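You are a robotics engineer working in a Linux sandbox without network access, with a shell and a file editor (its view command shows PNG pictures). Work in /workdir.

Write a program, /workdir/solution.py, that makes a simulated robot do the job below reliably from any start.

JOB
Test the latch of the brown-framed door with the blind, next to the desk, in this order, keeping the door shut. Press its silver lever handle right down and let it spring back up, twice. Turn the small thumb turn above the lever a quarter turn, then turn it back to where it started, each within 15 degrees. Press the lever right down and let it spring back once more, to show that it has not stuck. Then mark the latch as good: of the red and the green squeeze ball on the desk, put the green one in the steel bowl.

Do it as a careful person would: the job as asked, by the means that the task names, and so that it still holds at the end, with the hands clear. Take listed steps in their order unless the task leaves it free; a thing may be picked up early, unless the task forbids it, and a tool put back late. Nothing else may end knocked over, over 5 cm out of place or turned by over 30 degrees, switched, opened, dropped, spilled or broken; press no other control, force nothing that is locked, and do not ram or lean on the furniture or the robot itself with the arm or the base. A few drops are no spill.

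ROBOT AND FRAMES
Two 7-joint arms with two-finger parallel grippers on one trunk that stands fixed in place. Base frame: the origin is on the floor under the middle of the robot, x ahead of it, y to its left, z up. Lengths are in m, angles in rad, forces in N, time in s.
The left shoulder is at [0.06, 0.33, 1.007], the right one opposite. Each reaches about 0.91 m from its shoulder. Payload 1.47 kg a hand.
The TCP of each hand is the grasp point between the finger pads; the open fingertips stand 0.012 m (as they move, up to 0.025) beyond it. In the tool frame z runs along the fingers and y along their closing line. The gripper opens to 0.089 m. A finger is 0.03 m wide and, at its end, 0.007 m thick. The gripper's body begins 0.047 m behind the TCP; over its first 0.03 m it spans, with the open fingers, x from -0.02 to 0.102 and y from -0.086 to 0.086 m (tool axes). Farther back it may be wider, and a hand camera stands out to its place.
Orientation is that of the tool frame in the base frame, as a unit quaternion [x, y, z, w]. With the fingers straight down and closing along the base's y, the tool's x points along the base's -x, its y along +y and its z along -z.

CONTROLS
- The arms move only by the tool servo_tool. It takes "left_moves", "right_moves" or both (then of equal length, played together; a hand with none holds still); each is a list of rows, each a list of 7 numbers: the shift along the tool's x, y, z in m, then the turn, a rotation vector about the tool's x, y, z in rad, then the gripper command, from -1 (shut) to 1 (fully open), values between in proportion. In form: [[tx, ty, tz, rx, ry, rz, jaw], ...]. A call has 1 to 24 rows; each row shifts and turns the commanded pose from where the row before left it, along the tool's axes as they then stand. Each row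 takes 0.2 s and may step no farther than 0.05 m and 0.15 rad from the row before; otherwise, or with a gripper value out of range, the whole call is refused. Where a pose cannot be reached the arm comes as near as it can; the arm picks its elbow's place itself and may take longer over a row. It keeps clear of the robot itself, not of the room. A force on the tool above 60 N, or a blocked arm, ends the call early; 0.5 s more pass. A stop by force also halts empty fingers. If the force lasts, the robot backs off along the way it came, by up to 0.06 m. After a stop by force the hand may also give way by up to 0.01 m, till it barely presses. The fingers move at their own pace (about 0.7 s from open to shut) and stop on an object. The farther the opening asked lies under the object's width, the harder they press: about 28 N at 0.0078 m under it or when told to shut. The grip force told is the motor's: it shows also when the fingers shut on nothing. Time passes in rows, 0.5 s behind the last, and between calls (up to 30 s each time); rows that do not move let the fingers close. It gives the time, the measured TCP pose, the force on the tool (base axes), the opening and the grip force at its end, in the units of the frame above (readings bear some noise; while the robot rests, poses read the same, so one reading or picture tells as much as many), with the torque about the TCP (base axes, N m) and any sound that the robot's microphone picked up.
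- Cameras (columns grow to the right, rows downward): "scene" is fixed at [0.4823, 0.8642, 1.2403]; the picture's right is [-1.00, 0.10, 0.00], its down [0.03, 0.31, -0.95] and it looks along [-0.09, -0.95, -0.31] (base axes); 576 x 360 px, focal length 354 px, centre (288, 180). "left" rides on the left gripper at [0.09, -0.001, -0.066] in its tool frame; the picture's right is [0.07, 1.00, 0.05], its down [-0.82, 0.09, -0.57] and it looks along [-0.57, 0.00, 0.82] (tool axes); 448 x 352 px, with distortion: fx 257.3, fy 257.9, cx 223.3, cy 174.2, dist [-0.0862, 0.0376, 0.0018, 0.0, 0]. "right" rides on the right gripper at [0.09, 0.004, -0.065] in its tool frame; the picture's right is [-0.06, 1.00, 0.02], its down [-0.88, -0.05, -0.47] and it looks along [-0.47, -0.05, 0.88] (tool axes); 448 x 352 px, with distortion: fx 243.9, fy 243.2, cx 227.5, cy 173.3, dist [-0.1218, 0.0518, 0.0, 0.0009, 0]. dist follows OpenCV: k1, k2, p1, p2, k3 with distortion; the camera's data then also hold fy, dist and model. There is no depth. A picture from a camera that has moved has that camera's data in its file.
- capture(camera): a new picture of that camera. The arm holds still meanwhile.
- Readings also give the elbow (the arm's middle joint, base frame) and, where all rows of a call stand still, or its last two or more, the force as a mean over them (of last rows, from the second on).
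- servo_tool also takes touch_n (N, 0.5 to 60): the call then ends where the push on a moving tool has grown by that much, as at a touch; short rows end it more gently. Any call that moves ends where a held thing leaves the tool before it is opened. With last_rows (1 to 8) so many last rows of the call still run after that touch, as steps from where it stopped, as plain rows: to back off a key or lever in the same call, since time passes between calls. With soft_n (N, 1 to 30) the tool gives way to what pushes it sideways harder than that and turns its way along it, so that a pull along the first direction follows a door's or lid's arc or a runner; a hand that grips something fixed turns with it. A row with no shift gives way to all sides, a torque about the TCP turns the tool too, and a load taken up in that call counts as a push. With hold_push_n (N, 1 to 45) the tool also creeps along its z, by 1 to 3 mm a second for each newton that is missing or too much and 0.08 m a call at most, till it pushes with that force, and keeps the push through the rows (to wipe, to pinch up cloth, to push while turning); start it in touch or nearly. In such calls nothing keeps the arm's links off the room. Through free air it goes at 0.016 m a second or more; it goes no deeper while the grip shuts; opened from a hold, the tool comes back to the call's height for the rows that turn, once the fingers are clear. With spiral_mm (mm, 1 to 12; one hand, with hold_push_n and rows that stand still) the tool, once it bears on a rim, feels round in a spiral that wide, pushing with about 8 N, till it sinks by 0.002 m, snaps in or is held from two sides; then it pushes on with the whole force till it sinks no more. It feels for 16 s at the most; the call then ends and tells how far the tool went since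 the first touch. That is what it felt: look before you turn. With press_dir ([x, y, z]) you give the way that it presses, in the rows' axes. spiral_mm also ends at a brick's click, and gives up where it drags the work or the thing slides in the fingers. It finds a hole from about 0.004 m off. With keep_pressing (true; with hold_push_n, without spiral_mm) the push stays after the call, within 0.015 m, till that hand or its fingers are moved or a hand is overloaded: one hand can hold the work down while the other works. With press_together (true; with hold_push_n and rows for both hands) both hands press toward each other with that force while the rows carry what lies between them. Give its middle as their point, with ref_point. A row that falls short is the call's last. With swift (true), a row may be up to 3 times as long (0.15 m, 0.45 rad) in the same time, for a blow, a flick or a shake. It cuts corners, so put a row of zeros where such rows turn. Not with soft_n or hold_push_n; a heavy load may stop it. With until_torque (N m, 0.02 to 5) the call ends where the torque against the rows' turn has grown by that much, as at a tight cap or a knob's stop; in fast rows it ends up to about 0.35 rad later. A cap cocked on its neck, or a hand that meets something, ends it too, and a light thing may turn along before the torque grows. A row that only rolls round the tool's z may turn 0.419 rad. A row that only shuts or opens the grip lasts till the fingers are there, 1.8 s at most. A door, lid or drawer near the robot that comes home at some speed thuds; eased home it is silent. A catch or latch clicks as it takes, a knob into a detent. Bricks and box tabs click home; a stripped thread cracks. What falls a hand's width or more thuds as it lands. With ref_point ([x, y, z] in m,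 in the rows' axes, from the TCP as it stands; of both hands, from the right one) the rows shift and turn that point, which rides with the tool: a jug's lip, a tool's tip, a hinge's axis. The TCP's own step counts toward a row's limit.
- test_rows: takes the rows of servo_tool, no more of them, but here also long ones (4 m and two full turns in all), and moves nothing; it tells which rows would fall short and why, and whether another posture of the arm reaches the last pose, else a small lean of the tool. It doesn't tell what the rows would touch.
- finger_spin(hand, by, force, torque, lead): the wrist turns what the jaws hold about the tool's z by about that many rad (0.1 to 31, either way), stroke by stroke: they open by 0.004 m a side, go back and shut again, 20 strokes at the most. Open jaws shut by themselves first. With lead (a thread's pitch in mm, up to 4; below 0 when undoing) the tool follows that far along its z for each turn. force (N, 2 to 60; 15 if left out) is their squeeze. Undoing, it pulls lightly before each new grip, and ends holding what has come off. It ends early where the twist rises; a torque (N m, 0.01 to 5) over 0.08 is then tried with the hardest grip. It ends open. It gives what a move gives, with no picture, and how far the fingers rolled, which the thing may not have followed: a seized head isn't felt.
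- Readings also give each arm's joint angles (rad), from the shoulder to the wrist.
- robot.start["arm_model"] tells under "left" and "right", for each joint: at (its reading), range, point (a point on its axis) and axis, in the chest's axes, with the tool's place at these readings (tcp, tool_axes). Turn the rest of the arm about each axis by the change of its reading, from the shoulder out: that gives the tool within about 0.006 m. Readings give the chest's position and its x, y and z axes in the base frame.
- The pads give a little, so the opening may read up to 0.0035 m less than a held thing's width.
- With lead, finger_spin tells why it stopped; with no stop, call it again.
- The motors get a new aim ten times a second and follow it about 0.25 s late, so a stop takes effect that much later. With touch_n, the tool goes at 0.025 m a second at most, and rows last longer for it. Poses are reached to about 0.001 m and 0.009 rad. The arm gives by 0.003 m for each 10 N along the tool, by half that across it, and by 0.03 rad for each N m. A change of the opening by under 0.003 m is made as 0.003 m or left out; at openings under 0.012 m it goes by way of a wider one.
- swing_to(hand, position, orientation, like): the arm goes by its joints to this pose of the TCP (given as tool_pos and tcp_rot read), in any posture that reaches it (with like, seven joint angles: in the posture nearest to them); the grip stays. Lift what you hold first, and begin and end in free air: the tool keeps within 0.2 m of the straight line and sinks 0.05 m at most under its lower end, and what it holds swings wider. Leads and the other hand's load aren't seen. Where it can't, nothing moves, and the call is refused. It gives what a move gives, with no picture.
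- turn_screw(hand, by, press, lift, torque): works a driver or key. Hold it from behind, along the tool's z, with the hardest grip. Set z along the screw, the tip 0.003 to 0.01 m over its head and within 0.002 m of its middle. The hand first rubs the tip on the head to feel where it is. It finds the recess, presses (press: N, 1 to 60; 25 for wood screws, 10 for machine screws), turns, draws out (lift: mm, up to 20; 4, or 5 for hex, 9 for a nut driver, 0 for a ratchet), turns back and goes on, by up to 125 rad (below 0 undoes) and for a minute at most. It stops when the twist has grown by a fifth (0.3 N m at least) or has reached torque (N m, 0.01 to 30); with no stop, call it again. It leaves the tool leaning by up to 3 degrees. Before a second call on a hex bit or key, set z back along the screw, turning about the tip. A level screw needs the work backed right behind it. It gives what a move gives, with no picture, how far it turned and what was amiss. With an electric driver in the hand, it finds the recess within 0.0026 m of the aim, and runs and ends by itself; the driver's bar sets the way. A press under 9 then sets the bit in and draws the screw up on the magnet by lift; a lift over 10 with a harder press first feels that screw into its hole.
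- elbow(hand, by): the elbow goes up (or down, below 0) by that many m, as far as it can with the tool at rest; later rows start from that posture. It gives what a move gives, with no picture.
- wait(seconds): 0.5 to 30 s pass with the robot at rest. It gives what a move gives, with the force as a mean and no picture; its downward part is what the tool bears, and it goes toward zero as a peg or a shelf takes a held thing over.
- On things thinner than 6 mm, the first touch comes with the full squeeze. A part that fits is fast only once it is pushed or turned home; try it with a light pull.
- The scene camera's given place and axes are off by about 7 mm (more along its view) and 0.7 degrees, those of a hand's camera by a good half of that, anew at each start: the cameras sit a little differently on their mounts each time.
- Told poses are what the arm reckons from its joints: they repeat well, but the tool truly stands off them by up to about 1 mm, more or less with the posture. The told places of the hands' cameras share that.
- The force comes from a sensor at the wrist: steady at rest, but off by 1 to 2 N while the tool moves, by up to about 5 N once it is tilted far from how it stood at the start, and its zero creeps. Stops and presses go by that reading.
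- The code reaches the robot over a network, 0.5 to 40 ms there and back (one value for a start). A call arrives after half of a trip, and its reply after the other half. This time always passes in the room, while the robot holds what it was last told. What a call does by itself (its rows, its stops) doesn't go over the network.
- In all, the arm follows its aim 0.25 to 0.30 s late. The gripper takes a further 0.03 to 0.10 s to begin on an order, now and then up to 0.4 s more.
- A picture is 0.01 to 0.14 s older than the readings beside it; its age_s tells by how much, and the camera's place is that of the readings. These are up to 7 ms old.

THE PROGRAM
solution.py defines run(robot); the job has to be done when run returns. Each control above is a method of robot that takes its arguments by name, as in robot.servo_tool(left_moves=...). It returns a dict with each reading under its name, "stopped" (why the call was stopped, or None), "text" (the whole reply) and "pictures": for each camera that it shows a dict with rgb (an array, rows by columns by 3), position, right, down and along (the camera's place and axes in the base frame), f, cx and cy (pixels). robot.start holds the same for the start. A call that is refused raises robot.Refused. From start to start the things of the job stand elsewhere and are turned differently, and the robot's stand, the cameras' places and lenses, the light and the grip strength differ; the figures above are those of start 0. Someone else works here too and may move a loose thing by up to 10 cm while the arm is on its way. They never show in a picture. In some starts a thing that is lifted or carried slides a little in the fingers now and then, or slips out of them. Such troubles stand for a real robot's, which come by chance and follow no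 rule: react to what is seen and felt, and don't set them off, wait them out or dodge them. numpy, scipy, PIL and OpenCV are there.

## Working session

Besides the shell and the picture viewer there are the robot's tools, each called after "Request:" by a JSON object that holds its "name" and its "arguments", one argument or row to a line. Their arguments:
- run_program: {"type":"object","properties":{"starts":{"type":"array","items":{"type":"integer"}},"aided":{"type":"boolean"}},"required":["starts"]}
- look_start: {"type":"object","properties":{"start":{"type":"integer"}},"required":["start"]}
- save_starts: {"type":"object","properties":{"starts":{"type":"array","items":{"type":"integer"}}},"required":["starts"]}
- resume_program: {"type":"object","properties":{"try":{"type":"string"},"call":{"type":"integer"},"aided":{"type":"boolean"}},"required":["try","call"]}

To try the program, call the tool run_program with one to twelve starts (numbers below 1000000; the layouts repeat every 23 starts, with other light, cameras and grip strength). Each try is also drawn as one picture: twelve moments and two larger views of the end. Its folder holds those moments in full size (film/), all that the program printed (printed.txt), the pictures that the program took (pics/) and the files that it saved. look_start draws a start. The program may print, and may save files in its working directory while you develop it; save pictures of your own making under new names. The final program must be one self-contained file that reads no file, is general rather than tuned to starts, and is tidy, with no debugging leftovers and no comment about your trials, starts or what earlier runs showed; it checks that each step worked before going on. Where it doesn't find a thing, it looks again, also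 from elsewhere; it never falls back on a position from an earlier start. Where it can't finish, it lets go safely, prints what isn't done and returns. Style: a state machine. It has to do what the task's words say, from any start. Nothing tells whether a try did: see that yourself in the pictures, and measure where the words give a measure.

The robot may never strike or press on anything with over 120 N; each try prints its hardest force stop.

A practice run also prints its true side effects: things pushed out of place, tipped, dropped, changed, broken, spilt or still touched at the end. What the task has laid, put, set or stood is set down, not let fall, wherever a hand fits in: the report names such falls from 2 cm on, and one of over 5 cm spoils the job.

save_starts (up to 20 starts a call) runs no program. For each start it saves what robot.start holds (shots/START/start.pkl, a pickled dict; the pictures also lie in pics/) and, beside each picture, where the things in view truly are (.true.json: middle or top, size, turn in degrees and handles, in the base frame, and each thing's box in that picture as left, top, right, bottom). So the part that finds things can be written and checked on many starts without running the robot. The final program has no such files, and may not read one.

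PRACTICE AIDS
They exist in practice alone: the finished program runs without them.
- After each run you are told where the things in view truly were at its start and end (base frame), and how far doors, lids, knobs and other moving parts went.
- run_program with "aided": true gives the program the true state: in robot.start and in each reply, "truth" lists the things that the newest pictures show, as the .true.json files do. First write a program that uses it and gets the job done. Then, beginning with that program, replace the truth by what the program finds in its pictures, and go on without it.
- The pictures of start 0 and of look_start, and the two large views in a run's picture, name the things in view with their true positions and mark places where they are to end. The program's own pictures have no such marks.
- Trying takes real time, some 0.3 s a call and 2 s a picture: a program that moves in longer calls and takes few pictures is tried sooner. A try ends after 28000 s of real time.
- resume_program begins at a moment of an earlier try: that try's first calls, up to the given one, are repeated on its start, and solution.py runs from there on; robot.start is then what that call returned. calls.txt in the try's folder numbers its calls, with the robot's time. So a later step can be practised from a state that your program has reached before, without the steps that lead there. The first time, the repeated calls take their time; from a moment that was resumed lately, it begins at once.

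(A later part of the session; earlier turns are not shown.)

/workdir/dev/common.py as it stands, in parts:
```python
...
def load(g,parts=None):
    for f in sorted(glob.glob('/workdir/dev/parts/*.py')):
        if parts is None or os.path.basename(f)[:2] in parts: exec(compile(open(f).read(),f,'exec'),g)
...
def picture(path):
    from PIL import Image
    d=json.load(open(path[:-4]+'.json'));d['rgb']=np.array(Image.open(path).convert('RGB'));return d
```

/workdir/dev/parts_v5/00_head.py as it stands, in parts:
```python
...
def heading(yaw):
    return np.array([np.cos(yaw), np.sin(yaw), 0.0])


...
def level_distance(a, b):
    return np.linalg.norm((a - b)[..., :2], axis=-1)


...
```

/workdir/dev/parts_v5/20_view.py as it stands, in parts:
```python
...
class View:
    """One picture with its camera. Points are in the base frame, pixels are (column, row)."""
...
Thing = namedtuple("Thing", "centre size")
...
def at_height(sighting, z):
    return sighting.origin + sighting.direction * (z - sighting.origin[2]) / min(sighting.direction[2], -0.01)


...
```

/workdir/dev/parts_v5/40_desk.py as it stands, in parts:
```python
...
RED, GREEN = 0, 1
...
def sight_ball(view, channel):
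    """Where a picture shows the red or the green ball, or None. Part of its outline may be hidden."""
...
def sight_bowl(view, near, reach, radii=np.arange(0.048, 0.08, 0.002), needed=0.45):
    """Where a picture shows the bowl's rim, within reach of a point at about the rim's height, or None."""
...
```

```bash
cd /workdir/dev && sed -n 1,330p parts/70_job.py
```

```text
# ---------------------------------------------------------------- the job

class State(enum.Enum):
    FIND_DOOR = enum.auto()
    MEASURE_LATCH = enum.auto()
    FEEL_LEVER = enum.auto()
    PRESS_LEVER = enum.auto()
    CHECK_LEVER = enum.auto()
    TURN_THUMB = enum.auto()
    RETURN_THUMB = enum.auto()
    LEAVE_DOOR = enum.auto()
    FIND_THINGS = enum.auto()
    PICK_BALL = enum.auto()
    CARRY_BALL = enum.auto()
    SET_BALL_DOWN = enum.auto()
    CHECK_BALL = enum.auto()
    DONE = enum.auto()


DOOR_STATES = (State.FIND_DOOR, State.MEASURE_LATCH, State.FEEL_LEVER, State.PRESS_LEVER, State.CHECK_LEVER,
               State.TURN_THUMB, State.RETURN_THUMB)
LATCH_TEST = (
    ("first press of the lever", State.PRESS_LEVER),
    ("second press of the lever", State.PRESS_LEVER),
    ("quarter turn of the thumb turn", State.TURN_THUMB),
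    ("turning the thumb turn back", State.RETURN_THUMB),
    ("last press of the lever", State.PRESS_LEVER),
)
TRIES_PER_STATE = 5
GREATEST_LAG = 0.0335  # an arm that gives way by more than this at the end of a call counts as blocked
ARM_MARGIN = 0.02  # the robot keeps its arms this much farther apart than the planner keeps them from things
# Places close to the robot from which the left hand looks round for the door, and the headings it looks in.
LOOKOUTS = (((0.29, 0.13, 1.38), -0.9), ((0.29, 0.15, 1.17), -0.9), ((0.2, 0.08, 1.28), -0.4),
            ((0.31, 0.2, 1.28), -1.4), ((0.22, 0.05, 1.14), -0.7), ((0.27, 0.3, 1.33), 0.3),
            ((0.22, 0.05, 1.45), -0.9), ((0.27, 0.36, 1.2), 1.1))
# Places from which it looks at things on the desk: toward its shoulder, to the left, and up from them.
DESK_LOOKOUTS = ((0.2, 0.09, 0.36), (0.16, -0.09, 0.33), (0.08, 0.0, 0.42), (0.28, 0.0, 0.5),
                 (0.15, 0.2, 0.5), (0.15, -0.2, 0.5))


class Job:
    """The state machine. Each state has a method of its name, which gives the next state or raises Trouble."""

    def __init__(self, robot):
        self.body = Body(robot)
        self.rng = np.random.default_rng(0)
        self.hand = "left"
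        self.steps_left = list(LATCH_TEST)
        self.latch = self.correction = None
        self.blade = self.blade_home = None
        self.lever_seen_up = False
        self.ball = self.red_ball = self.bowl = self.over_bowl = None
        self.desk = 0.9
        self.holding = None
        self.setbacks = 0

    def run(self):
        state, failures = State.FIND_DOOR, dict.fromkeys(State, 0)
        while state is not State.DONE:
            try:
                self.body.robot.note("state", state.name, self.hand)  #DEV
                state = getattr(self, state.name.lower())()
            except (Trouble, self.body.robot.Refused) as trouble:
                print(f"{state.name}: {trouble}")
                failures[state] += 1
                self.setbacks = failures[state] - 1
                state = self.recover(state)
                if TRIES_PER_STATE in failures.values():
                    undone = [name for name, _ in self.steps_left] + ["putting the green ball in the bowl"]
                    print("Not done: " + "; ".join(undone) + ".")
                    return
        print("Done: the latch is tested and the green ball lies in the bowl.")

    def recover(self, state):
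        """Get the hand clear after a failed step and say where to go on. After a second failure, start empty-handed."""
        if state in DOOR_STATES:
            self.back_off_door()
            return State.FIND_DOOR if state in DOOR_STATES[:2] else State.MEASURE_LATCH
        if self.holding and not self.has_ball():
            self.holding = None
        self.over_bowl = None
        self.back_off_desk()
        if self.holding and self.setbacks:
            self.put_ball_back()
            self.back_off_desk()
        return State.FIND_THINGS

    def back_off_door(self):
        if self.latch is None:
            return
        if self.holding:
            self.body.grip(self.hand, 0.03)
            self.holding = None
        position, axes = self.body.pose(self.hand)
        distance = (self.latch.centre - position) @ self.latch.inward
        if distance < 0.08:
            over_lever = position + max(0, self.latch.lever_pivot[2] + 0.045 - position[2]) * UP
            self.body.push(self.hand, [(over_lever, axes), (over_lever - (0.09 - distance) * self.latch.inward, axes)])

    def back_off_desk(self):
        pose = self.body.pose(self.hand)
        if pose[0][2] < self.desk + 0.15:
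            self.body.push(self.hand, [raised(pose, self.desk + 0.16 - pose[0][2])], 0.08)

    # ------------------------------------------------------------ getting about

    def obstacles(self):
        """The room as far as it is known. Where it is not, the arms keep close to the robot."""
        behind = [lambda p: np.maximum(p[..., 2] - 1.0, p[..., 0] + 0.2), lambda p: p[..., 0] + 0.5,
                  lambda p: p[..., 2] - self.desk]
        latch = self.latch
        if latch is None:
            return behind + [lambda p: 0.5 - p[..., 0], lambda p: 0.42 - p @ heading(-0.8)]

        def out(p):
            return (latch.centre - p) @ latch.inward

        def right(p):
            return (p - latch.centre) @ latch.right

        fittings = np.vstack([beads(latch.lever_pivot, latch.lever_pivot + latch.lever_length * latch.right, 0.015),
                              latch.blade_front + 0.008 * latch.inward])
        return behind + [
            lambda p: out(p) - 0.018,                                    # door, blind and window
            lambda p: np.maximum(out(p) - 0.045, 0.38 - right(p)),       # the blind's wand, on the hinge side
            lambda p: sphere_distance(p, fittings, latch.lever_radius),
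            lambda p: np.minimum(0.66 - right(p), right(p) + 1.0),       # side wall, far end of the desk
            lambda p: np.max([p[..., 2] - self.desk - 0.07, 0.25 - p[..., 0], right(p) + 0.28], axis=0),  # on the desk
        ]

    def arm_obstacle(self, hand, postures=None, last_link=7, margin=ARM_MARGIN):
        """An arm up to a link as an obstacle, in the postures or else as it stands."""
        arm = self.body.arms[hand]
        chosen = arm.link <= last_link
        centres = arm.spheres(self.body.joints(hand)[None] if postures is None else postures)[:, chosen]
        radii = np.tile(arm.radii[chosen], len(centres)) + margin
        return functools.partial(sphere_distance, centres=centres.reshape(-1, 3), radii=radii)

    def planner(self, hand, *more, last_link=7):
        other_arm = self.arm_obstacle(other(hand), last_link=last_link)
        return Planner(self.body.arms[hand], other_arm, self.obstacles() + list(more), self.rng)

    def plans(self, hand, ways):
        """Plans that take it that the other arm will make room. After setbacks, other ways get their chance."""
        ways = [Way(way.penalty + self.rng.uniform(0, 0.3 * self.setbacks), way.poses) for way in ways]
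        return self.planner(hand, last_link=0).plans(ways, self.body.joints(hand))

    def best_plan(self, hand, ways):
        return next(iter(self.plans(hand, ways)), Plan(-np.inf, None, []))

    def travel(self, hand, goals):
        """Swing to the first of the postures to which there is a free path; say whether there was one."""
        planner = self.planner(hand)
        for goal in goals:
            for _ in range(3):
                stations = planner.path(self.body.joints(hand), goal)
                if stations is None:
                    break
                with contextlib.suppress(NoWay):
                    while stations and planner.is_next(self.body.joints(hand), stations[0]):
                        self.body.swing(hand, stations[0])
                        del stations[0]
                if not stations:
                    return True
                print("replan")  #DEV
        return False

    def make_room(self, hand, postures):
        """Take the other arm out of the way of these postures; say whether it is clear of them."""
        idle = other(hand)
        arm, needed = self.body.arms[idle], self.arm_obstacle(hand, postures, margin=ARM_MARGIN + 0.015)

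        def gap():
            return (needed(arm.spheres(self.body.joints(idle)[None])[0]) - arm.radii)[arm.link > 1].min()

        if gap() < 0.025:
            self.travel(idle, self.planner(idle, needed).aside(self.body.joints(idle)))
        return gap() > 0

    def reach(self, hand, ways):
        """Go to where the best of the ways begins, in a posture fit for all of it, and give its poses."""
        for plan in self.plans(hand, ways)[:5]:
            if (self.make_room(hand, plan.postures) and self.travel(hand, plan.postures[:1])
                    and self.planner(hand).gets_through(plan.poses, self.body.joints(hand))):
                self.body.robot.note("reach", hand, plan)  #DEV
                return plan.poses
            print("next plan")  #DEV
        raise NoWay(f"the {hand} arm has no free way to its next place")

    def look_from(self, hand, eye, target):
        """The hand's view of the target from the eye, or None if it cannot get there."""
        rolls = ((0, 0), (np.pi, 0), (QUARTER, 0.15), (-QUARTER, 0.15))
        dip = 0.3 if self.holding else 0  # a held ball hides the middle of the picture
        ways = [Way(cost, [self.body.looking_pose(hand, eye, target, roll, dip)]) for roll, cost in rolls]
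        try:
            self.reach(hand, ways)
        except NoWay:
            return None
        return self.body.look(hand)

    # ------------------------------------------------------------ the door

    def find_door(self):
        """Look round until several views agree on the latch. The balls in those views give the desk's height."""
        views = list(self.body.first_views.values()) if self.latch is None else []
        sightings = [sight_latch(view) for view in views]
        found, looks = None, 0
        for eye, yaw in LOOKOUTS:
            eye = np.array(eye) + self.rng.uniform(-0.01, 0.01, 3)
            target = found.centre - 0.08 * UP if found else (eye + 0.6 * heading(yaw)) * [1, 1, 0] + 1.05 * UP
            view = self.look_from("left", eye, target)
            if view is None:
                continue
            looks += 1
            views.append(view)
            sightings.append(sight_latch(view))
            found = triangulate(sightings, ROSE_SPACING)
            inward = door_yaw(views, found.centre) if found and looks > 1 else None
            if inward is not None:
                self.latch = Latch(found.centre, inward, found.size, found.size)
                print("rough", found, np.degrees(inward))  #DEV
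                for colour in (RED, GREEN):
                    ball = triangulate([sight_ball(view, colour) for view in views], BALL_RADIUS)
                    self.desk = ball.centre[2] - ball.size if ball else self.desk
                return State.MEASURE_LATCH
        raise Trouble("the door's lever and thumb turn were not found")

    def choose_door_arm(self):
        """Take the arm that suits the door, and bring it before the latch in a posture fit for all work there."""
        latch = self.latch
        for hand in HANDS:
            self.body.set_fingers(hand, 0)
        looks = latch_view_ways(latch)
        tasks = looks, feeling_ways(latch) + second_choice(lever_ways(latch)), thumb_ways(latch, 0, QUARTER)
        best = {hand: [self.best_plan(hand, ways) for ways in tasks] for hand in HANDS}
        self.body.robot.note("merits", {h: [p.merit for p in best[h]] for h in HANDS})  #DEV
        self.hand = max(HANDS, key=lambda hand: sorted(plan.merit for plan in best[hand]))
        _, lever, thumb = best[self.hand]
        poses = self.reach(self.hand, followed_by(looks, lever.poses + thumb.poses) + second_choice(looks))
        return poses[:len(looks[0].poses)]

    def measure_latch(self):
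        """Measure the latch from close by, with the camera of the hand that is to work it."""
        poses, views = self.choose_door_arm(), []
        self.body.set_fingers(self.hand, 0.06)
        for pose in poses:
            with contextlib.suppress(NoWay):
                self.body.move(self.hand, [pose])
            views.append(self.body.look(self.hand))
        found = search_latch(views, self.latch)
        fit = found and fit_latch(views, found)
        if not fit:
            raise Trouble("the latch was not recognised from close by")
        self.latch, self.correction = fit
        print(f"Thumb turn at {self.latch.centre.round(4)}; the door faces {np.degrees(self.latch.yaw):.1f} degrees.")
        self.see_lever(views)
        self.see_blade(views)
        if self.blade_home is None:
            self.blade_home = self.blade
        return State.FEEL_LEVER

    def see_lever(self, views):
        angle = np.degrees(lever_angle([view.remounted(self.correction) for view in views], self.latch))
        self.lever_seen_up = abs(angle) < 10
        if self.lever_seen_up:
            print(f"The lever is seen level ({angle:.0f} degrees).")

    def see_blade(self, views):
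        """Update the blade's angle. It looks the same after half a turn, so take the one nearest to the last."""
        last, seen = self.blade or 0.0, blade_angle([view.remounted(self.correction) for view in views], self.latch)
        self.blade = last + (seen - last + QUARTER) % np.pi - QUARTER
        print(f"The thumb turn is seen at {np.degrees(self.blade):.0f} degrees.")

    def next_step(self):
        return self.steps_left[0][1] if self.steps_left else State.LEAVE_DOOR

    def step_done(self, note):
        print(f"{self.steps_left.pop(0)[0].capitalize()}: {note}.")
        self.setbacks = 0
        return self.next_step()

    def feel_lever(self):
        """Where there is room, touch the lever's front. That shows that it is up, and corrects the latch's distance."""
        body, hand, latch = self.body, self.hand, self.latch
        body.set_fingers(hand, 0)
        try:
            before, touch, waiting = self.reach(hand, feeling_ways(latch))[:3]
        except NoWay:
            if self.lever_seen_up:
                return self.next_step()
            raise
        if not body.push(hand, [backed(touch, -0.025)], 0.012, touch_n=4):
            raise Trouble("the lever was not felt at its level place")
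        error = (body.pose(hand)[0] - touch[0]) @ latch.inward
        body.move(hand, [before, waiting])
        self.latch = Latch(latch.centre + error * latch.inward, latch.yaw, latch.spacing, latch.size)
        self.correction[:3] += error * latch.inward @ body.look(hand).axes
        print("felt", round(error, 4))  #DEV
        self.body.robot.note("latch", self.latch.centre, latch.yaw, latch.spacing, latch.size, self.desk)  #DEV
        return self.next_step()

    def press_lever(self):
        """Press the lever to its stop with the edge of the shut fingers, and lift them off."""
        body, hand, latch = self.body, self.hand, self.latch
        body.set_fingers(hand, 0)
        waiting, (above, axes) = self.reach(hand, lever_ways(latch))[:2]
        body.move(hand, [(above, axes)])
        self.lever_seen_up = False
        angle, force = self.push_lever_to_stop(axes)
        self.step_done(f"stop felt, after {np.degrees(angle):.0f} degrees and {force:.0f} N")
        lift = on_lever(latch, angle / 2, axes)[0], above
        body.move(hand, [(point + 0.003 * latch.inward, axes) for point in lift], 0.12)
        body.move(hand, [waiting])
        return State.CHECK_LEVER

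    def push_lever_to_stop(self, axes):
        """Go down along the lever's arc until the force grows but the fingers get no farther.

        The push is kept square to the lever and a little into the door, which holds the door shut.
        Where the arm gives too much to rest at the stop, a last stroke goes on to it.
        """
        body, hand, latch = self.body, self.hand, self.latch
        unloaded = body.read(hand, "contact_force")
        target, history, heard = on_lever(latch, 0.4, axes)[0] + 0.001 * latch.inward, [], False
        for _ in range(50):
            stopped = body.push(hand, [(target, axes)], 0.04)
            position, load = body.pose(hand)[0], unloaded - body.read(hand, "contact_force")
            angle, lag = angle_under_fingers(latch, (position, axes)), np.linalg.norm(target - position)
            onward = latch.spoke(angle + QUARTER)
            force = load @ onward
```

```bash
cd /workdir/dev && sed -n 331,620p parts/70_job.py
```

```text
            edge = position - FINGER_HALF_WIDTH * UP - FINGER_THICKNESS * latch.right - latch.lever_pivot  #DEV
            self.body.robot.note("press", edge @ latch.right, edge @ latch.inward, edge[2], angle, force, lag)  #DEV
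            stuck = any(force - f > max(4, 3000 * (position - p) @ onward) for p, f in history)
            heard |= "thud" in body.readings["text"]
            strained = lag > GREATEST_LAG - 0.001
            if angle > 0.45 and (stuck or heard and strained):
                return angle, force
            if stopped or np.linalg.norm(load) > 50 or angle > 1.2 or lag > 0.006 + 0.002 * force:
                break
            if strained:
                stopped = body.push(hand, [(target + 0.04 * onward + 0.01 * latch.inward, axes)], 0.02, touch_n=12)
                print("shove", round(force), round(np.degrees(angle)), stopped and stopped[:70])  #DEV
                if stopped and "blocked" not in stopped:
                    return angle, force
                break
            history.append((position, force))
            step = np.clip(5 * lag / max(force, 3), 0.002, 0.005) * (2 if angle < 0.52 else 1)
            steering = 0.8 * body.arms[hand].give(body.joints(hand), force * (onward + 0.2 * latch.inward) - load)
            lead = target + step * (onward + 0.03 * latch.inward) + steering - position
            target = position + lead * min(1, GREATEST_LAG / np.linalg.norm(lead))
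        raise Trouble(f"the lever's stop was not felt ({force:.0f} N at {np.degrees(angle):.0f} degrees)")

    def check_lever(self):
        """See that the lever has sprung back: from where the hand is, else from farther off, else by touch."""
        self.see_lever([self.body.look(self.hand)])
        if not self.lever_seen_up:
            self.reach(self.hand, [Way(way.penalty, way.poses[:1]) for way in latch_view_ways(self.latch)])
            self.see_lever([self.body.look(self.hand)])
        return self.next_step() if self.lever_seen_up else State.FEEL_LEVER

    def take_blade(self, angle):
        """Slide the fingers over the blade until they touch its plate, and shut them, ready to turn by the angle."""
        body, hand, latch = self.body, self.hand, self.latch
        body.set_fingers(hand, 0)
        hold, axes = self.reach(hand, thumb_ways(latch, self.blade, angle))[1]
        body.set_fingers(hand, 0.028)
        body.move(hand, [(latch.blade_front - (FINGER_TIP + 0.01) * latch.inward, axes)])
        touched = body.push(hand, [(hold + 0.02 * latch.inward, axes)], 0.012, touch_n=4)
        position = body.pose(hand)[0]
        print("touch", (position - hold) @ latch.inward)  #DEV
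        if not touched or (hold - position) @ latch.inward > 0.011:
            raise Trouble("the fingers did not meet the thumb turn's plate where it was seen")
        body.shift(hand, -0.004 * latch.inward)
        self.holding = "blade"
        if not 0.003 < body.grip(hand, 0) < 0.016:
            raise Trouble("the fingers did not shut on the thumb turn's blade")

    def turn_blade_to(self, goal):
        """Turn the blade toward an angle, but no farther than a stop, and say whether it got there."""
        body, hand = self.body, self.hand
        if self.holding != "blade":
            self.take_blade(goal - self.blade)
        before, thickness = body.pose(hand)[1], body.read(hand, "opening")
        position, axes = body.aim[hand]
        body.push(hand, [(position, axes @ turn(UP, goal - self.blade))], spin=0.36, until_torque=0.5)
        self.blade += rotvec(before.T @ body.pose(hand)[1])[2]
        if abs(body.read(hand, "opening") - thickness) > 0.004:
            raise Trouble("the blade did not stay flat between the fingers")
        return abs(self.blade - goal) < np.radians(10)

    def turn_thumb(self):
        """A quarter turn clockwise, or the other way if a stop is in the way."""
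        if not any(self.turn_blade_to(self.blade_home + sense * QUARTER) for sense in (1, -1)):
            self.turn_blade_to(self.blade_home)
            raise Trouble("the thumb turn does not go a quarter turn either way")
        self.body.robot.wait(seconds=1.0)
        return self.step_done(f"turned by {np.degrees(self.blade - self.blade_home):.0f} degrees")

    def return_thumb(self):
        """Turn the blade back, let go, and see that it stands as it did."""
        self.turn_blade_to(self.blade_home)
        self.back_off_door()
        self.see_blade([self.body.look(self.hand)])
        off = np.degrees(self.blade - self.blade_home)
        if abs(off) > 9:
            raise Trouble(f"the thumb turn is still {off:.0f} degrees from where it started")
        return self.step_done(f"seen {off:.0f} degrees from where it started")

    def leave_door(self):
        latch, hand = self.latch, self.hand
        near_latch = functools.partial(sphere_distance, centres=latch.lever_pivot[None], radii=0.12)
        self.travel(hand, self.planner(hand, near_latch).aside(self.body.joints(hand)))
        return State.FIND_THINGS

    # ------------------------------------------------------------ the ball

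    def find_things(self):
        """Look at the desk from one place after another until the views agree on the green ball and the bowl."""
        hand = self.hand if self.holding else "left"
        shoulder = self.body.arms[hand].points[0]
        greens, reds, bowls = [], [], []
        middle = (self.latch.centre - 0.55 * self.latch.right - 0.33 * self.latch.inward) * [1, 1, 0] + self.desk * UP

        def study(view):
            greens.append(sight_ball(view, GREEN))
            reds.append(sight_ball(view, RED))
            bowls.append(sight_bowl(view, middle + BOWL_HEIGHT * UP, 0.4))

        def guess(sightings, height):
            points = [at_height(s, self.desk + height) for s in sightings if s is not None]
            return next((p for p in points[::-1] if level_distance(p, middle) < 0.6), middle)

        if not self.holding:
            self.body.set_fingers(hand, FULL_OPENING)
        study(self.body.look("scene"))
        for back, left, up in DESK_LOOKOUTS:
            target = guess(bowls, BOWL_HEIGHT)
            if not self.holding:
                target = (target + guess(greens, BALL_RADIUS)) / 2
            away = unit((target - shoulder) * [1, 1, 0])
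            view = self.look_from(hand, target - back * away + left * np.cross(UP, away) + up * UP, target)
            if view is None:
                continue
            study(view)
            ball = self.ball if self.holding else triangulate(greens, BALL_RADIUS)
            bowl = triangulate(bowls, BOWL_RADIUS)
            if len(bowls) > 2 and ball and bowl and 0.025 < bowl.centre[2] - ball.centre[2] + ball.size < 0.09:
                self.ball, self.bowl, self.red_ball = ball, bowl, triangulate(reds, BALL_RADIUS)
                print(f"Green ball at {ball.centre.round(3)}, bowl's rim at {bowl.centre.round(3)}.")
                self.body.robot.note("things", ball, bowl, self.red_ball)  #DEV
                if self.holding:
                    return State.CARRY_BALL
                if level_distance(ball.centre, bowl.centre) < bowl.size - 0.7 * ball.size:
                    return State.DONE
                self.desk = ball.centre[2] - ball.size
                return State.PICK_BALL
        raise Trouble("the green ball and the bowl were not both found")

    def desk_distance(self, points):
        """Distance from the desk, the bowl and the red ball."""
        distances = [points[..., 2] - self.desk + 0.01, bowl_distance(points, self.bowl)]
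        if self.red_ball:
            distances.append(np.linalg.norm(points - self.red_ball.centre, axis=-1) - self.red_ball.size)
        return np.min(distances, axis=0)

    def lift_height(self):
        """How far the ball is lifted to pass over the rim and the other ball."""
        return max(self.bowl.centre[2] - self.desk, 2 * self.ball.size) + 0.015

    def placing_ways(self, hand, roll):
        """Come over the bowl, go down into it and draw back; the hand leans only as far as its reach needs."""
        seat = np.append(self.bowl.centre[:2], self.desk + self.ball.size)
        for tilt in (0, 0.25, 0.45, 0.65, 0.85):
            pose = over_desk(self.body.arms[hand].points[0], seat, tilt, roll)
            if hand_gap(pose, self.desk_distance, False) > 0.002:
                over = raised(pose, self.lift_height())
                yield Way(tilt * (0.8 + abs(np.sin(roll))), [over, pose, over, backed(over, 0.08)])

    def picking_ways(self, hand):
        """Hover, take the ball with room for the fingers, lift it, and go on to place it."""
        ways = []
        for roll, tilt in itertools.product(ROLLS, (0, 0.4)):
            pose = over_desk(self.body.arms[hand].points[0], self.ball.centre, tilt, roll)
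            gap = hand_gap(pose, self.desk_distance, True)
            if gap > 0.002:
                cost = tilt + 0.08 * abs(roll) + 40 * max(0, 0.014 - gap)
                poses = [backed(pose, HOVER), pose, raised(pose, self.lift_height())]
                ways += [Way(cost + way.penalty, poses + way.poses) for way in self.placing_ways(hand, roll)]
        return [way for way in ways if all(self.body.arms[hand].may_reach(pose) for pose in way.poses)]

    def pick_ball(self):
        """Take the green ball from above, looking again on the way in case it has been moved."""
        ways = {hand: self.picking_ways(hand) for hand in HANDS}
        left = self.best_plan("left", ways["left"]).merit
        self.hand = "left" if left > 1.3 or left > self.best_plan("right", ways["right"]).merit - 0.15 else "right"
        body, hand = self.body, self.hand
        body.set_fingers(hand, FULL_OPENING)
        poses = self.reach(hand, ways[hand])
        axes, self.over_bowl = poses[1][1], poses[3]
        for back in (0.06, 0):
            self.see_balls_again(body.look(hand), axes)
            pose = backed((self.ball.centre, axes), BALL_DEPTH + back)
            if body.push(hand, [pose], 0.025, touch_n=6):
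                raise Trouble("the hand met something on its way down to the ball")
        self.see_ball_in_hand(body.look(hand), 0.02)
        body.grip(hand, 2 * self.ball.size - 0.014)
        print("grip", body.read(hand, "opening"), body.read(hand, "grip_force"))  #DEV
        if not self.has_ball():
            body.grip(hand, FULL_OPENING)
            raise Trouble("the fingers did not get hold of the ball")
        self.holding = "ball"
        body.shift(hand, self.lift_height() * UP, 0.08)
        return State.CARRY_BALL

    def see_balls_again(self, view, axes):
        """Update the balls from a close view, and check that a hand with these axes can still take the green one."""
        green, red = (sight_ball(view, colour) for colour in (GREEN, RED))
        if green is None or np.linalg.norm(at_size(green, self.ball.size).centre - self.ball.centre) > 0.025:
            raise Trouble("the green ball is no longer where it was")
        self.ball = at_size(green, self.ball.size)
        rise = self.ball.centre[2] - self.ball.size - self.desk
        self.desk, self.bowl = self.desk + rise, Thing(self.bowl.centre + rise * UP, self.bowl.size)
        self.red_ball = at_size(red, self.ball.size) if red else self.red_ball
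        self.body.robot.note("ball", self.ball, self.red_ball)  #DEV
        if hand_gap(backed((self.ball.centre, axes), BALL_DEPTH), self.desk_distance, True) < -0.008:
            raise Trouble("there is no longer room for the fingers")

    def see_ball_in_hand(self, view, tolerance):
        """Check that the green ball is between the fingers, and give its place as this camera sees it."""
        seen, expected = sight_ball(view, GREEN), backed(self.body.pose(self.hand), -BALL_DEPTH)[0]
        if seen is None or np.linalg.norm(at_size(seen, self.ball.size).centre - expected) > tolerance:
            raise Trouble("the green ball is not between the fingers")
        return seen.origin + seen.direction * np.linalg.norm(expected - seen.origin)

    def has_ball(self):
        return self.body.read(self.hand, "grip_force") > 1.5 and self.body.read(self.hand, "opening") > 0.02

    def carry_ball(self):
        """Bring the ball over the bowl and see from there where the bowl is; follow it if it has been moved."""
        body, hand = self.body, self.hand
        radii = self.bowl.size + np.arange(-0.008, 0.009, 0.002)
        for _ in range(3):
            if self.over_bowl is None:
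                ways = [way for roll in ROLLS for way in self.placing_ways(hand, roll)]
                self.over_bowl = self.reach(hand, [Way(way.penalty, way.poses[::-1]) for way in ways])[1]
            over, self.over_bowl = self.over_bowl, None
            body.move(hand, [over])
            view = body.look(hand)
            held = self.see_ball_in_hand(view, 0.03)
            seen = sight_bowl(view, self.bowl.centre, 0.12, radii, needed=0.35)
            if seen is None:
                break
            last, self.bowl = self.bowl, Thing(at_height(seen, self.bowl.centre[2]), self.bowl.size)
            if level_distance(last.centre, self.bowl.centre) < 0.03:
                body.shift(hand, (self.bowl.centre - held) * [1, 1, 0])
                return State.SET_BALL_DOWN
        raise Trouble("the bowl is no longer where it was")

    def lower_ball(self):
        """Go down until the ball rests on something, and give the height of that over the desk."""
        body, hand = self.body, self.hand

        def height():
            return backed(body.pose(hand), -BALL_DEPTH)[0][2] - self.ball.size - self.desk

        body.push(hand, [raised(body.aim[hand], -height() - 0.008)], 0.02, touch_n=3)
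        print("lowered", round(height(), 4))  #DEV
        return height()

    def release_ball(self):
        """Open the fingers just off the ball, and wider only higher up, so that they do not wedge in the bowl."""
        body, hand, width = self.body, self.hand, 2 * self.ball.size
        self.holding = None
        for slack in (0.002, 0, 0):
            body.grip(hand, width + slack)
            body.push(hand, [raised(body.aim[hand], 0.009)], 0.03)
            if body.grip(hand, width + 0.007) > width + 0.005:
                return

    def put_ball_back(self):
        """Set the ball down where it was taken from."""
        position, axes = self.body.pose(self.hand)
        self.body.push(self.hand, [(np.append(self.ball.centre[:2], position[2]), axes)])
        self.lower_ball()
        self.release_ball()

    def set_ball_down(self):
        over = self.body.aim[self.hand]
        if self.lower_ball() > 0.028:
            raise Trouble("the ball met something above the bowl's floor")
        self.release_ball()
        self.body.move(self.hand, [over, backed(over, 0.08)], 0.06)
        return State.CHECK_BALL

    def check_ball(self):
        """With the hand drawn back, see that the ball lies within the rim."""
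        self.body.grip(self.hand, FULL_OPENING)
        view = self.body.look(self.hand)
        ball, bowl = sight_ball(view, GREEN), sight_bowl(view, self.bowl.centre, 0.04, needed=0.3)
        if ball is None or bowl is None:
            raise Trouble("the ball and the bowl are not both in view")
        off = level_distance(at_height(ball, self.ball.centre[2] + 0.005), at_height(bowl, self.bowl.centre[2]))
        if off > self.bowl.size - 0.7 * self.ball.size:
            raise Trouble("the ball does not lie in the bowl")
        print(f"The ball lies {1000 * off:.0f} mm from the middle of the bowl.")
        return State.DONE


def run(robot):
    Job(robot).run()
```

```bash
cd /workdir/dev && cat parts/30_latch.py
```

```text
# ---------------------------------------------------------------- seeing the latch

ROSE_SPACING = 0.07                 # rough distance between the two round plates, refined from the pictures
ROSE_RADII = np.array([0.34, 0.41])  # of the thumb turn's plate and the lever's, as parts of the latch's size


class Latch:
    """The door's fittings: centre is the face of the thumb turn's plate, yaw the way into the door."""

    def __init__(self, centre, yaw, spacing, size):
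        self.centre, self.yaw, self.spacing, self.size = np.array(centre), yaw, spacing, size
        self.inward = heading(yaw)
        self.right = np.cross(self.inward, UP)
        self.blade_front = self.centre - 0.37 * size * self.inward
        self.lever_pivot = self.centre - spacing * UP - 0.69 * size * self.inward
        self.lever_length = 1.7 * size
        self.lever_radius = 0.12 * size

    def spoke(self, angle):
        """Directions in the door's plane, clockwise from its right."""
        return np.multiply.outer(np.cos(angle), self.right) - np.multiply.outer(np.sin(angle), UP)


def bright_spots(view, count=30):
    """Pixel and radius of the spots that stand out most from a darker ground."""
    image = np.log(view.grey + 5)
    radii = 3.5 * 1.3 ** np.arange(10)
    stack = []
    for radius in radii:
        smooth = cv2.GaussianBlur(image, (0, 0), 0.35 * radius)
        around = [ndimage.shift(smooth, np.round(1.6 * radius * heading(a)[:2]), order=0, mode="nearest")
                  for a in np.arange(10) * np.pi / 5]
        stack.append(cv2.GaussianBlur(image, (0, 0), 0.55 * radius) - np.sort(around, axis=0)[3:8].mean(0))
    stack = np.array(stack)
    peaks = np.argwhere((stack == ndimage.maximum_filter(stack, (3, 7, 7))) & (stack > 0.1))
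    peaks = peaks[np.argsort(-stack[tuple(peaks.T)])[:count]]
    return [(np.array([column, row]), radii[level]) for level, row, column in peaks]


def rose_contrast(view, poses, size=ROSE_SPACING):
    """For rows (x, y, z, yaw): how clearly two bright plates stand there, one over the other, on a dark stile."""
    ring = np.array([heading(a)[:2] for a in (np.arange(12) + 0.5) * np.pi / 6])
    plates = [((0, 0), ROSE_RADII[0]), ((0, -1), ROSE_RADII[1])]
    stile = [(side, height) for side in (-0.3, 0.3) for height in (-2.6, -2.2, -1.8, 0.6, 0.8, 1.0)]
    pattern = np.array([middle + part * radius * ring for part in (0.75, 1.3) for middle, radius in plates] + [stile])
    right = np.column_stack([np.sin(poses[:, 3]), -np.cos(poses[:, 3]), np.zeros(len(poses))])
    offsets = pattern[..., :1] * right[:, None, None] + pattern[..., 1:] * UP
    values = np.log(view.sample(poses[:, None, None, :3] + size * offsets) + 5)
    bright = np.sort(np.nan_to_num(values[:, :2], nan=2.0), axis=2)[..., :6].mean(2)
    dark = np.sort(np.nan_to_num(values[:, 2:], nan=5.0), axis=2)[..., 4:11].mean(2)
    return bright.min(1) - dark.max(1)


def sight_latch(view):
    """Where a picture shows the thumb turn's plate, or None."""
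    rng = np.random.default_rng(0)
    best, best_score = None, 0.25
    for pixel, radius in bright_spots(view):
        ray = view.rays(pixel)
        across = axes_from(ray, UP + 1e-3)
        for drop in (0, 1):
            distance = view.focal[0] * ROSE_RADII[drop] * ROSE_SPACING / radius
            pose = np.append(view.position + distance * ray + drop * ROSE_SPACING * UP, np.arctan2(ray[1], ray[0]))
            facing = pose[3]
            for spread, needed in ((1.0, -0.1), (0.5, 0.05), (0.25, 0.15), (0.12, 0.15)):
                shifts = rng.normal(0, spread, (150, 3)) * [0.006, 0.006, 0.25 * distance] @ across.T
                poses = np.vstack([pose, pose + np.column_stack([shifts, rng.normal(0, 0.6 * spread, 150)])])
                poses[:, 3] = np.clip(poses[:, 3], facing - 1.1, facing + 1.1)
                scores = rose_contrast(view, poses)
                pose, score = poses[scores.argmax()], scores.max()
                if score < needed:
                    break
            if score > best_score:
                best, best_score = pose, score
    view.score = best_score  #DEV
    return None if best is None else sighting_of(view, best[:3], ROSE_SPACING)


def search_latch(views, rough):
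    """The latch near the rough one that all the views together show best, or None."""
    best, best_score = rough, -np.inf
    for step, count, scales in ((0.007, 6, (0.92, 1, 1.08)), (0.002, 3, (0.96, 1, 1.04))):
        grid = step * np.array(list(itertools.product(range(-count, count + 1), repeat=3)))
        poses = np.column_stack([best.centre + grid, np.full(len(grid), rough.yaw)])
        for size in best.size * np.array(scales):
            scores = np.mean([np.maximum(rose_contrast(view, poses, size), -0.3) for view in views], axis=0)
            if scores.max() > best_score:
                best, best_score = Latch(poses[scores.argmax(), :3], rough.yaw, size, size), scores.max()
    search_latch.score = best_score  #DEV
    return best if best_score > 0.12 else None


def door_yaw(views, centre):
    """The way into the door, from the level edges on it (slats, rails, lever), or None if too few show."""
    yaws = np.radians(np.arange(-110, 70, 0.25))
    inward = np.array([heading(yaw) for yaw in yaws])
    right = np.cross(inward, UP)
    votes = np.zeros(len(yaws))
    for view in views:
        image = np.clip(110 * np.log(view.grey / 25 + 1), 0, 255)
        image = np.clip(128 + 3 * (image - cv2.GaussianBlur(image, (0, 0), 6)), 0, 255).astype(np.uint8)
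        lines = cv2.createLineSegmentDetector().detect(image)[0]
        if lines is None:
            continue
        ends = lines.reshape(-1, 2, 2)
        length = np.linalg.norm(ends[:, 0] - ends[:, 1], axis=1)[:, None]
        a, b = view.rays(ends[:, 0]), view.rays(ends[:, 1])
        normal, middle = unit(np.cross(a, b)), unit(a + b)
        distance = inward @ (centre - view.position) / np.maximum(middle @ inward.T, 1e-3)
        sideways = right @ (view.position - centre) + distance * (middle @ right.T)
        height = view.position[2] + distance * middle[:, 2:]
        on_door = (distance > 0) & (sideways > 0) & (sideways < 0.6) & (height > -0.1) & (length > 15)
        skew = (normal @ right.T) / np.sqrt(1.01 - (middle @ right.T) ** 2)
        telling = np.minimum(1, 3 * np.abs(middle[:, 2:])) * (np.abs(normal[:, 2:]) > 0.05)
        votes += (on_door * telling * length * np.exp(-0.5 * (skew / 0.015) ** 2)).sum(0)
    door_yaw.votes = votes  #DEV
    return yaws[votes.argmax()] if votes.max() > 150 else None


def trace_roses(view, latch, height_ratio, reach):
    """Rays (camera axes) to the rims of the two plates, looked for near where the latch has them."""
    angles = np.arange(48) * np.pi / 24
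    parts = np.linspace(1 - reach, 1 + reach, 41)
    spokes = latch.spoke(angles) * [1, 1, height_ratio]
    rims = []
    for plate, radius in enumerate(ROSE_RADII * latch.size):
        points = latch.centre - plate * latch.spacing * UP + radius * parts[:, None] * spokes[:, None]
        values = view.sample(points)
        ceiling = np.median(np.nan_to_num(values[:, :8]))
        fall = np.nan_to_num(-ndimage.gaussian_filter1d(np.minimum(values, 1.2 * ceiling), 1.5, axis=1, order=1))
        at = fall.argmax(1)
        good = (at > 1) & (at < 39) & (values[:, -1] < 0.75 * ceiling) & (fall.max(1) > 0.4 * np.median(fall.max(1)))
        rims.append(unit(points[good, at[good]] - view.position) @ view.axes)
    return rims


def fit_latch(views, rough):
    """Fit the latch to one hand's close views, together with the error in that camera's mounting.

    Gives the latch and the camera's correction, or None if the plates do not fit the pictures.
    """
    def misfit(x, rims, yaw):
        latch, errors = Latch(x[:3], *x[3:6]), []
        for view, pair in zip(views, rims):
            view = view.remounted(x[7:])
            for plate, local in enumerate(pair):
                rays = local @ view.axes.T
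                distance = (latch.centre - view.position) @ latch.inward / (rays @ latch.inward)
                offset = view.position + distance[:, None] * rays - latch.centre + plate * latch.spacing * UP
                radius = np.hypot(offset @ latch.right, offset[:, 2] / x[6])
                errors.append((radius - ROSE_RADII[plate] * latch.size) * view.focal[0] / distance)
        pixels = np.concatenate(errors)
        softened = np.sign(pixels) * np.sqrt(np.log1p((pixels / 0.7) ** 2)) * 0.5
        priors = [(x[3] - yaw) / 0.005, (x[4] / x[5] - 1) / 0.1, (x[6] - 1) / 0.08, *x[7:10] / 0.003, *x[10:] / 0.005]
        return np.concatenate([softened, priors]), pixels

    x = np.array([*rough.centre, rough.yaw, rough.spacing, rough.size, 1, 0, 0, 0, 0, 0, 0])
    for reach in (0.45, 0.35, 0.25, 0.18, 0.18):
        corrected = [view.remounted(x[7:]) for view in views]
        yaw = door_yaw(corrected, x[:3])
        if yaw is None or abs(yaw - rough.yaw) > 0.15:
            yaw = rough.yaw
        rims = [trace_roses(view, Latch(x[:3], *x[3:6]), x[6], reach) for view in corrected]
        x = optimize.least_squares(lambda x: misfit(x, rims, yaw)[0], x, x_scale=0.01, max_nfev=30).x
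    fitting = np.abs(misfit(x, rims, yaw)[1]) < 1.0
    fit_latch.info = (x, fitting.sum() / len(views), len(fitting) / len(views), rims)  #DEV
    if fitting.sum() < 30 * len(views) or not 0.6 < x[5] / ROSE_SPACING < 1.4:
        return None
    return Latch(x[:3], *x[3:6]), x[7:]


def bar_angle(views, latch, centre, span, half_width, angles):
    """Of the angles (clockwise from the door's right), the one along which a bar's long edges run."""
    along = np.linspace(*span, 21)[:, None, None] * latch.spoke(angles)[:, None, None]
    across = np.linspace(-half_width, half_width, 31)[:, None] * latch.spoke(angles + np.pi / 2)[:, None, None]
    scores = np.zeros(len(angles))
    for view in views:
        slope = np.nan_to_num(np.diff(np.log(view.sample(centre + along + across) + 20), axis=2))
        scores += (np.median(slope, axis=1) ** 2).sum(1)
    bar_angle.scores = scores  #DEV
    return angles[ndimage.gaussian_filter1d(scores, 1.5).argmax()]


def blade_angle(views, latch):
    """How far the thumb turn's blade stands clockwise from upright."""
    half = 0.2 * latch.size
    return bar_angle(views, latch, latch.blade_front, (-half, half), half / 2, np.radians(np.arange(45, 225))) - np.pi / 2


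def lever_angle(views, latch):
    """How far the lever hangs below level, judged where it passes in front of the dark stile."""
    span = (0.3 * latch.size, 0.7 * latch.size)
    return bar_angle(views, latch, latch.lever_pivot, span, 1.7 * latch.lever_radius, np.radians(np.arange(-20, 60)))
```

```bash
cd /workdir/dev && cat common.py t29.py t30.py && cat fake.py && cat ana.py && cat ed.py
```

```text
import pickle,json,glob,numpy as np,time,sys,os
np.set_printoptions(precision=3,suppress=True,linewidth=170)
def load(g,parts=None):
    for f in sorted(glob.glob('/workdir/dev/parts/*.py')):
        if parts is None or os.path.basename(f)[:2] in parts: exec(compile(open(f).read(),f,'exec'),g)
def shot(s):
    T={}
    for c in ['scene','left','right']:
        for t in json.load(open(f'/workdir/shots/{s}/pics/000_{c}.true.json'))['things']: T[t['name']]=t
    return pickle.load(open(f'/workdir/shots/{s}/start.pkl','rb')),T
def picture(path):
    from PIL import Image
    d=json.load(open(path[:-4]+'.json'));d['rgb']=np.array(Image.open(path).convert('RGB'));return d
from common import *
load(globals())
for d in sorted(glob.glob('../runs/0[12]*/log.pkl')):
    log=pickle.load(open(d,'rb'))
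    if not isinstance(log,list) or not isinstance(log[0],tuple) or log[0][0]!='start': continue
    c=0;state='';prev=log[0][2];ncap=0;ball=None
    pics=sorted(p for p in glob.glob(d[:-7]+'pics/*.png') if '/000_' not in p)
    for n,k,o in log[1:]:
        if n=='note':
            if k['what']=='state': state=k['a'][0]
            if k['what']=='ball': ball=Thing(*k['a'][0])
            continue
        c+=1
        if n=='capture':
            if state=='CARRY_BALL' and ball:
                h=k['camera'];v=View(picture(pics[ncap]));s=sight_ball(v,GREEN);R=Rotation.from_quat(prev[h+'_tcp_rot']).as_matrix()
                print(d[8:20],pics[ncap][-13:],s and (1e3*(at_size(s,ball.size).centre-prev[h+'_tool_pos'])@R).round(1),'r %.4f'%ball.size)
            ncap+=1
        elif 't' in o: prev=o
from common import *
load(globals())
import re
for s in range(20):
    st,T=shot(s);B=T['steel finger bath bowl'];G=T['green squeeze ball'];r=G['top_z']-G['centre'][2];h=B['foot_top_z'][1]-B['foot_top_z'][0]
    print('%d:r%.0f h%.0f R%.0f'%(s,1e3*r,1e3*h,500*B['size'][0]),end='  ')
print()
for d in sorted(glob.glob('../runs/02[347]*/log.pkl')):
    log=pickle.load(open(d,'rb'));s=int(re.search(r'start(\d+)',d).group(1));st,T=shot(s%23);B=T['steel finger bath bowl'];G=T['green squeeze ball']
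    rim=np.array([*B['centre'][:2],B['foot_top_z'][1]])
    a=[k['a'] for n,k,o in log if n=='note' and k['what']=='things'][0];b=[k['a'] for n,k,o in log if n=='note' and k['what']=='ball'][-1]
    print(s,'ball',(1e3*(a[0][0]-G['centre'])).round(),'r %.1f'%(1e3*(a[0][1]-G['top_z']+G['centre'][2])),'close',(1e3*(b[0][0]-G['centre'])).round(),'bowl',(1e3*(a[1][0]-rim)).round(),'R %.1f'%(1e3*a[1][1]-500*B['size'][0]))
# kinematic stand-in for the robot, to exercise the planning offline
from common import *
load(globals())
class Fake:
    class Refused(Exception): pass
    def __init__(s,st):
        s.start=st;s.arms={h:Arm(h,st) for h in HANDS};s.q={h:np.array(st[h+'_joint angles']) for h in HANDS};s.n=0;s.trav=0;s.last=None;s.op=dict.fromkeys(HANDS,.089)
    def note(s,what,*a):
        if what=='reach': s.last=a[1]
    def rd(s):
        r={'stopped':None,'t':s.n,'text':''}
        for h in HANDS:
            p,R=s.arms[h].tool(s.q[h][None]);r[h+'_tool_pos']=p[0];r[h+'_tcp_rot']=Rotation.from_matrix(R[0]).as_quat();r[h+'_joint angles']=s.q[h];r[h+'_opening']=s.op[h]
        return r
    def swing_to(s,hand,position,orientation,like): s.trav+=np.linalg.norm(s.q[hand]-like);s.q[hand]=np.array(like);s.n+=1;return s.rd()
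    def servo_tool(s,**k):
        for h in HANDS:
            if h+'_moves' in k:
                p,R=(a[0] for a in s.arms[h].tool(s.q[h][None]))
                for r in k[h+'_moves']:
                    s.op[h]=(r[6]+1)*.0445;p=p+R@r[:3];R=R@Rotation.from_rotvec(r[3:6]).as_matrix();s.q[h]=s.arms[h].solve(p,R,s.q[h][None])[0][0]
        return s.rd()
def trial(s,jit=None):
    st,T=shot(s)
    L=T['courtyard door lever'];n=unit(L['axis']);P=np.array(L['pivot']);U=np.array(T['courtyard door thumb turn']['pivot']);u=np.cross(n,UP)
    B=T['steel finger bath bowl'];G=T['green squeeze ball'];g=np.array(G['centre']);size=(np.array(L['handles'][0])-P)@u/.9
    d=(np.zeros(3) if jit is None else jit)-float(os.environ.get('NEAR',0))*n
    r=Fake(st);j=Job(r);out=[];t0=time.time()
    def mark(tag): out.append(f'{tag}:{r.n}'+(f'({r.last.merit:.1f})' if r.last else ''));r.n=0;r.last=None
    for eye,yaw in LOOKOUTS[:2]:
        eye=np.array(eye);j.body.look=lambda h:1
        if not j.look_from('left',eye,(eye+.6*heading(yaw))*[1,1,0]+1.05*UP): out.append('NOLOOK')
    mark('look')
    la=j.latch=Latch(U+.235*size*n+d,np.arctan2(n[1],n[0]),(U-P)[2],size);j.desk=B['foot_top_z'][0]+d[2]
    tasks=latch_view_ways(la),feeling_ways(la),thumb_ways(la,0,QUARTER),lever_ways(la)
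    try:
        p=j.choose_door_arm();h=j.hand;mark(h+' view%d'%len(r.last.poses));j.body.move(h,p)
        for i in (1,3,3,2,3):
            try: p=j.reach(h,tasks[i])
            except NoWay:
                if i!=1: raise
                out.append('nofeel');continue
            p=p[:3] if i==1 else p+p[::-1];j.body.move(h,p);mark('?FTL'[i]+('%.2f'%np.arcsin(p[0][1][:,2]@la.right) if i!=2 else ''))
        if os.environ.get('DOOR'): raise Trouble('')
        j.leave_door();mark('leave')
        j.ball=Thing(g+d,G['top_z']-g[2]);j.bowl=Thing(np.array([*B['centre'][:2],B['foot_top_z'][1]])+d,B['size'][0]/2);j.red_ball=Thing(g+d-.155*u,.03)
        tg=(j.ball.centre+j.bowl.centre)/2;away=unit((tg-j.body.arms['left'].points[0])*[1,1,0])
        for b,l,up in DESK_LOOKOUTS[:2]:
            if not j.look_from('left',tg-b*away+l*np.cross(UP,away)+up*UP,tg): out.append('NOLOOK')
        mark('desk')
        ways={h:j.picking_ways(h) for h in HANDS};left=j.best_plan('left',ways['left']).merit
        h='left' if left>1.3 or left>j.best_plan('right',ways['right']).merit-.15 else 'right'
        p=j.reach(h,ways[h]);j.body.move(h,p);mark(f'{h} tilt {np.arccos(-p[1][1][2,2]):.2f} {np.arccos(-p[4][1][2,2]):.2f}')
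    except Trouble as e: out.append('TROUBLE '+str(e))
    return f'{s} '+' '.join(out)+f' {time.time()-t0:.0f}s'
if __name__=='__main__':
    import io,contextlib
    jit=float(os.environ.get('JIT',0));rng=np.random.default_rng(int(os.environ.get('SEED',0)))
    for s in map(int,sys.argv[1:]):
        with contextlib.redirect_stdout(io.StringIO()): o=trial(s,rng.uniform(-jit,jit,3))
        print(o,flush=True)
# summary of a logged run: swing deviations, servo drift, clearances
from common import *
load(globals())
def ana(d,verbose):
    log=pickle.load(open(d+'/log.pkl','rb'));st=log[0][2];arms={h:Arm(h,st) for h in HANDS};prev=st;state='';ns=0;out=[]
    for i,(n,k,o) in enumerate(log[1:]):
        if n=='note':
            a=k['a']
            if k['what']=='state': state=a[0]
            if verbose and k['what'] in('state','merits'): print(prev['t'],a)
            if verbose and k['what']=='reach':
                h=a[0];m,Q,P=a[1];print('  reach',h,'%.2f'%m,Q[0].round(2),'ease %.2f'%arms[h].ease(Q).min(),'z',P[0][1][:,2].round(2),'x',P[0][1][:,0].round(2),'swings',ns);ns=0
            if verbose>1 and k['what']=='press': print('    ',(np.array(a)*[1e3,1e3,1e3,57.3,1,1e3]).round(1))
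            continue
        if n=='swing_to':
            ns+=1;h=k['hand'];like=np.array(k['like']);a=arms[h];b=arms[other(h)];c=a.spheres(like[None])[0]
            oth=(sphere_distance(c,b.spheres(np.array([prev[other(h)+'_joint angles']]))[0],b.radii)-a.radii)[a.link>0].min()
            if 'refused' in o: print(d[-12:],state,'REFUSED',h,like.round(2),'oth %.3f'%oth,o['refused'][:80]);continue
            q=np.array(o[h+'_joint angles']);dd=np.linalg.norm(a.spheres(q[None])[0]-c,axis=-1).max()
            if dd>.04: print(d[-12:],state,'off',h,like.round(2),'D %.2f dd %.3f oth %.3f ease %.2f'%(np.linalg.norm(q-like),dd,oth,a.ease(like[None])[0]))
        if n=='servo_tool' and verbose:
            h=[h for h in HANDS if h+'_moves' in k][0];a=arms[h];q=np.array([prev[h+'_joint angles']]);q1=np.array([o[h+'_joint angles']])
            for pose in in_steps(list(zip(*a.tool(np.vstack([q,q1])))),.01,.05): q=a.solve(*pose,q)[0]
            dd=np.linalg.norm(a.spheres(q)-a.spheres(q1),axis=-1).max()
            if dd>.02: print('    servo drift rows',len(k[h+'_moves']),'dd %.3f'%dd,(q1-q)[0].round(2))
        if 't' in o: prev=o
if __name__=='__main__':
    for d in sys.argv[2:]: ana(d,int(sys.argv[1]))
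def sub(f,a,b):
    import glob
    p=glob.glob('/workdir/dev/parts/'+f+'*')[0];s=open(p).read();assert s.count(a)==1,(f,a,s.count(a));open(p,'w').write(s.replace(a,b))
def between(f,a,z,b):
    "replace from a up to (not including) z"
    import glob
    p=glob.glob('/workdir/dev/parts/'+f+'*')[0];s=open(p).read();assert s.count(a)==1,(f,a,s.count(a));i=s.index(a);j=s.index(z,i) if z else len(s);open(p,'w').write(s[:i]+b+s[j:])
```

```bash
cd /workdir/dev && export OMP_NUM_THREADS=1 OPENBLAS_NUM_THREADS=1 && cat > t32.py <<'E'
from common import *
load(globals())
for d in sorted(glob.glob('../runs/02[0-7]*/log.pkl')):
    log=pickle.load(open(d,'rb'))
    if not isinstance(log,list) or not isinstance(log[0],tuple) or log[0][0]!='start': continue
    state='';ncap=0;ball=bowl=None
    pics=sorted(p for p in glob.glob(d[:-7]+'pics/*.png') if '/000_' not in p)
    for n,k,o in log[1:]:
        if n=='note':
            if k['what']=='state': state=k['a'][0]
            if k['what']=='ball': ball=Thing(*k['a'][0])
            if k['what']=='things': bowl=Thing(*k['a'][1])
            continue
        if n=='capture':
            if state=='CHECK_BALL' and ball:
                v=View(picture(pics[ncap]));s=sight_ball(v,GREEN)
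                radii=bowl.size+np.arange(-0.008,0.009,0.002)
                c=at_height(s,ball.centre[2]+.005);c[2]=bowl.centre[2]
                b=sight_bowl(v,c,0.04,radii,needed=0.05);s0=v.score
                sight_bowl(v,c,0.04,needed=0.05);s1=v.score
                fs=[]
                for a in range(6):
                    sight_bowl(v,c+0.1*heading(a),0.04,radii,needed=0.05);fs.append(v.score)
                print(d[8:20],'%.2f %.2f'%(s0,s1),'false max %.2f'%max(fs),'off %.0f'%(1e3*level_distance(c,at_height(b,c[2]))))
            ncap+=1
E
python3 t32.py
```

```text
023_start23/ 0.35 0.36 false max 0.13 off 8
023_start26/ 0.33 0.32 false max 0.15 off 10
023_start28/ 0.66 0.66 false max 0.26 off 10
023_start29/ 0.34 0.35 false max 0.12 off 9
023_start36/ 0.39 0.39 false max 0.19 off 14
023_start39/ 0.76 0.76 false max 0.19 off 1
024_start23/ 0.37 0.39 false max 0.14 off 9
024_start30/ 0.69 0.68 false max 0.12 off 6
024_start31/ 0.80 0.79 false max 0.23 off 6
024_start36/ 0.37 0.37 false max 0.19 off 13
025_start0/l 0.82 0.81 false max 0.16 off 6
025_start12/ 0.39 0.49 false max 0.08 off 5
025_start2/l 0.61 0.61 false max 0.19 off 8
025_start3/l 0.49 0.49 false max 0.20 off 7
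025_start9/l 0.56 0.56 false max 0.15 off 13
026_start10/ 0.75 0.74 false max 0.14 off 9
026_start15/ 0.45 0.47 false max 0.14 off 11
026_start7/l 0.59 0.59 false max 0.13 off 15
027_start24/ 0.38 0.38 false max 0.29 off 15
027_start32/ 0.55 0.55 false max 0.16 off 18
027_start33/ 0.35 0.35 false max 0.16 off 12
027_start34/ 0.51 0.51 false max 0.24 off 9
027_start35/ 0.51 0.52 false max 0.20 off 4
027_start37/ 0.78 0.76 false max 0.28 off 5
027_start38/ 0.25 0.26 false max 0.11 off 10
027_start40/ 0.56 0.56 false max 0.15 off 6
027_start41/ 0.62 0.64 false max 0.13 off 2
027_start42/ 0.31 0.30 false max 0.14 off 24
027_start50/ 0.69 0.67 false max 0.22 off 6
027_start71/ 0.67 0.66 false max 0.17 off 6
```

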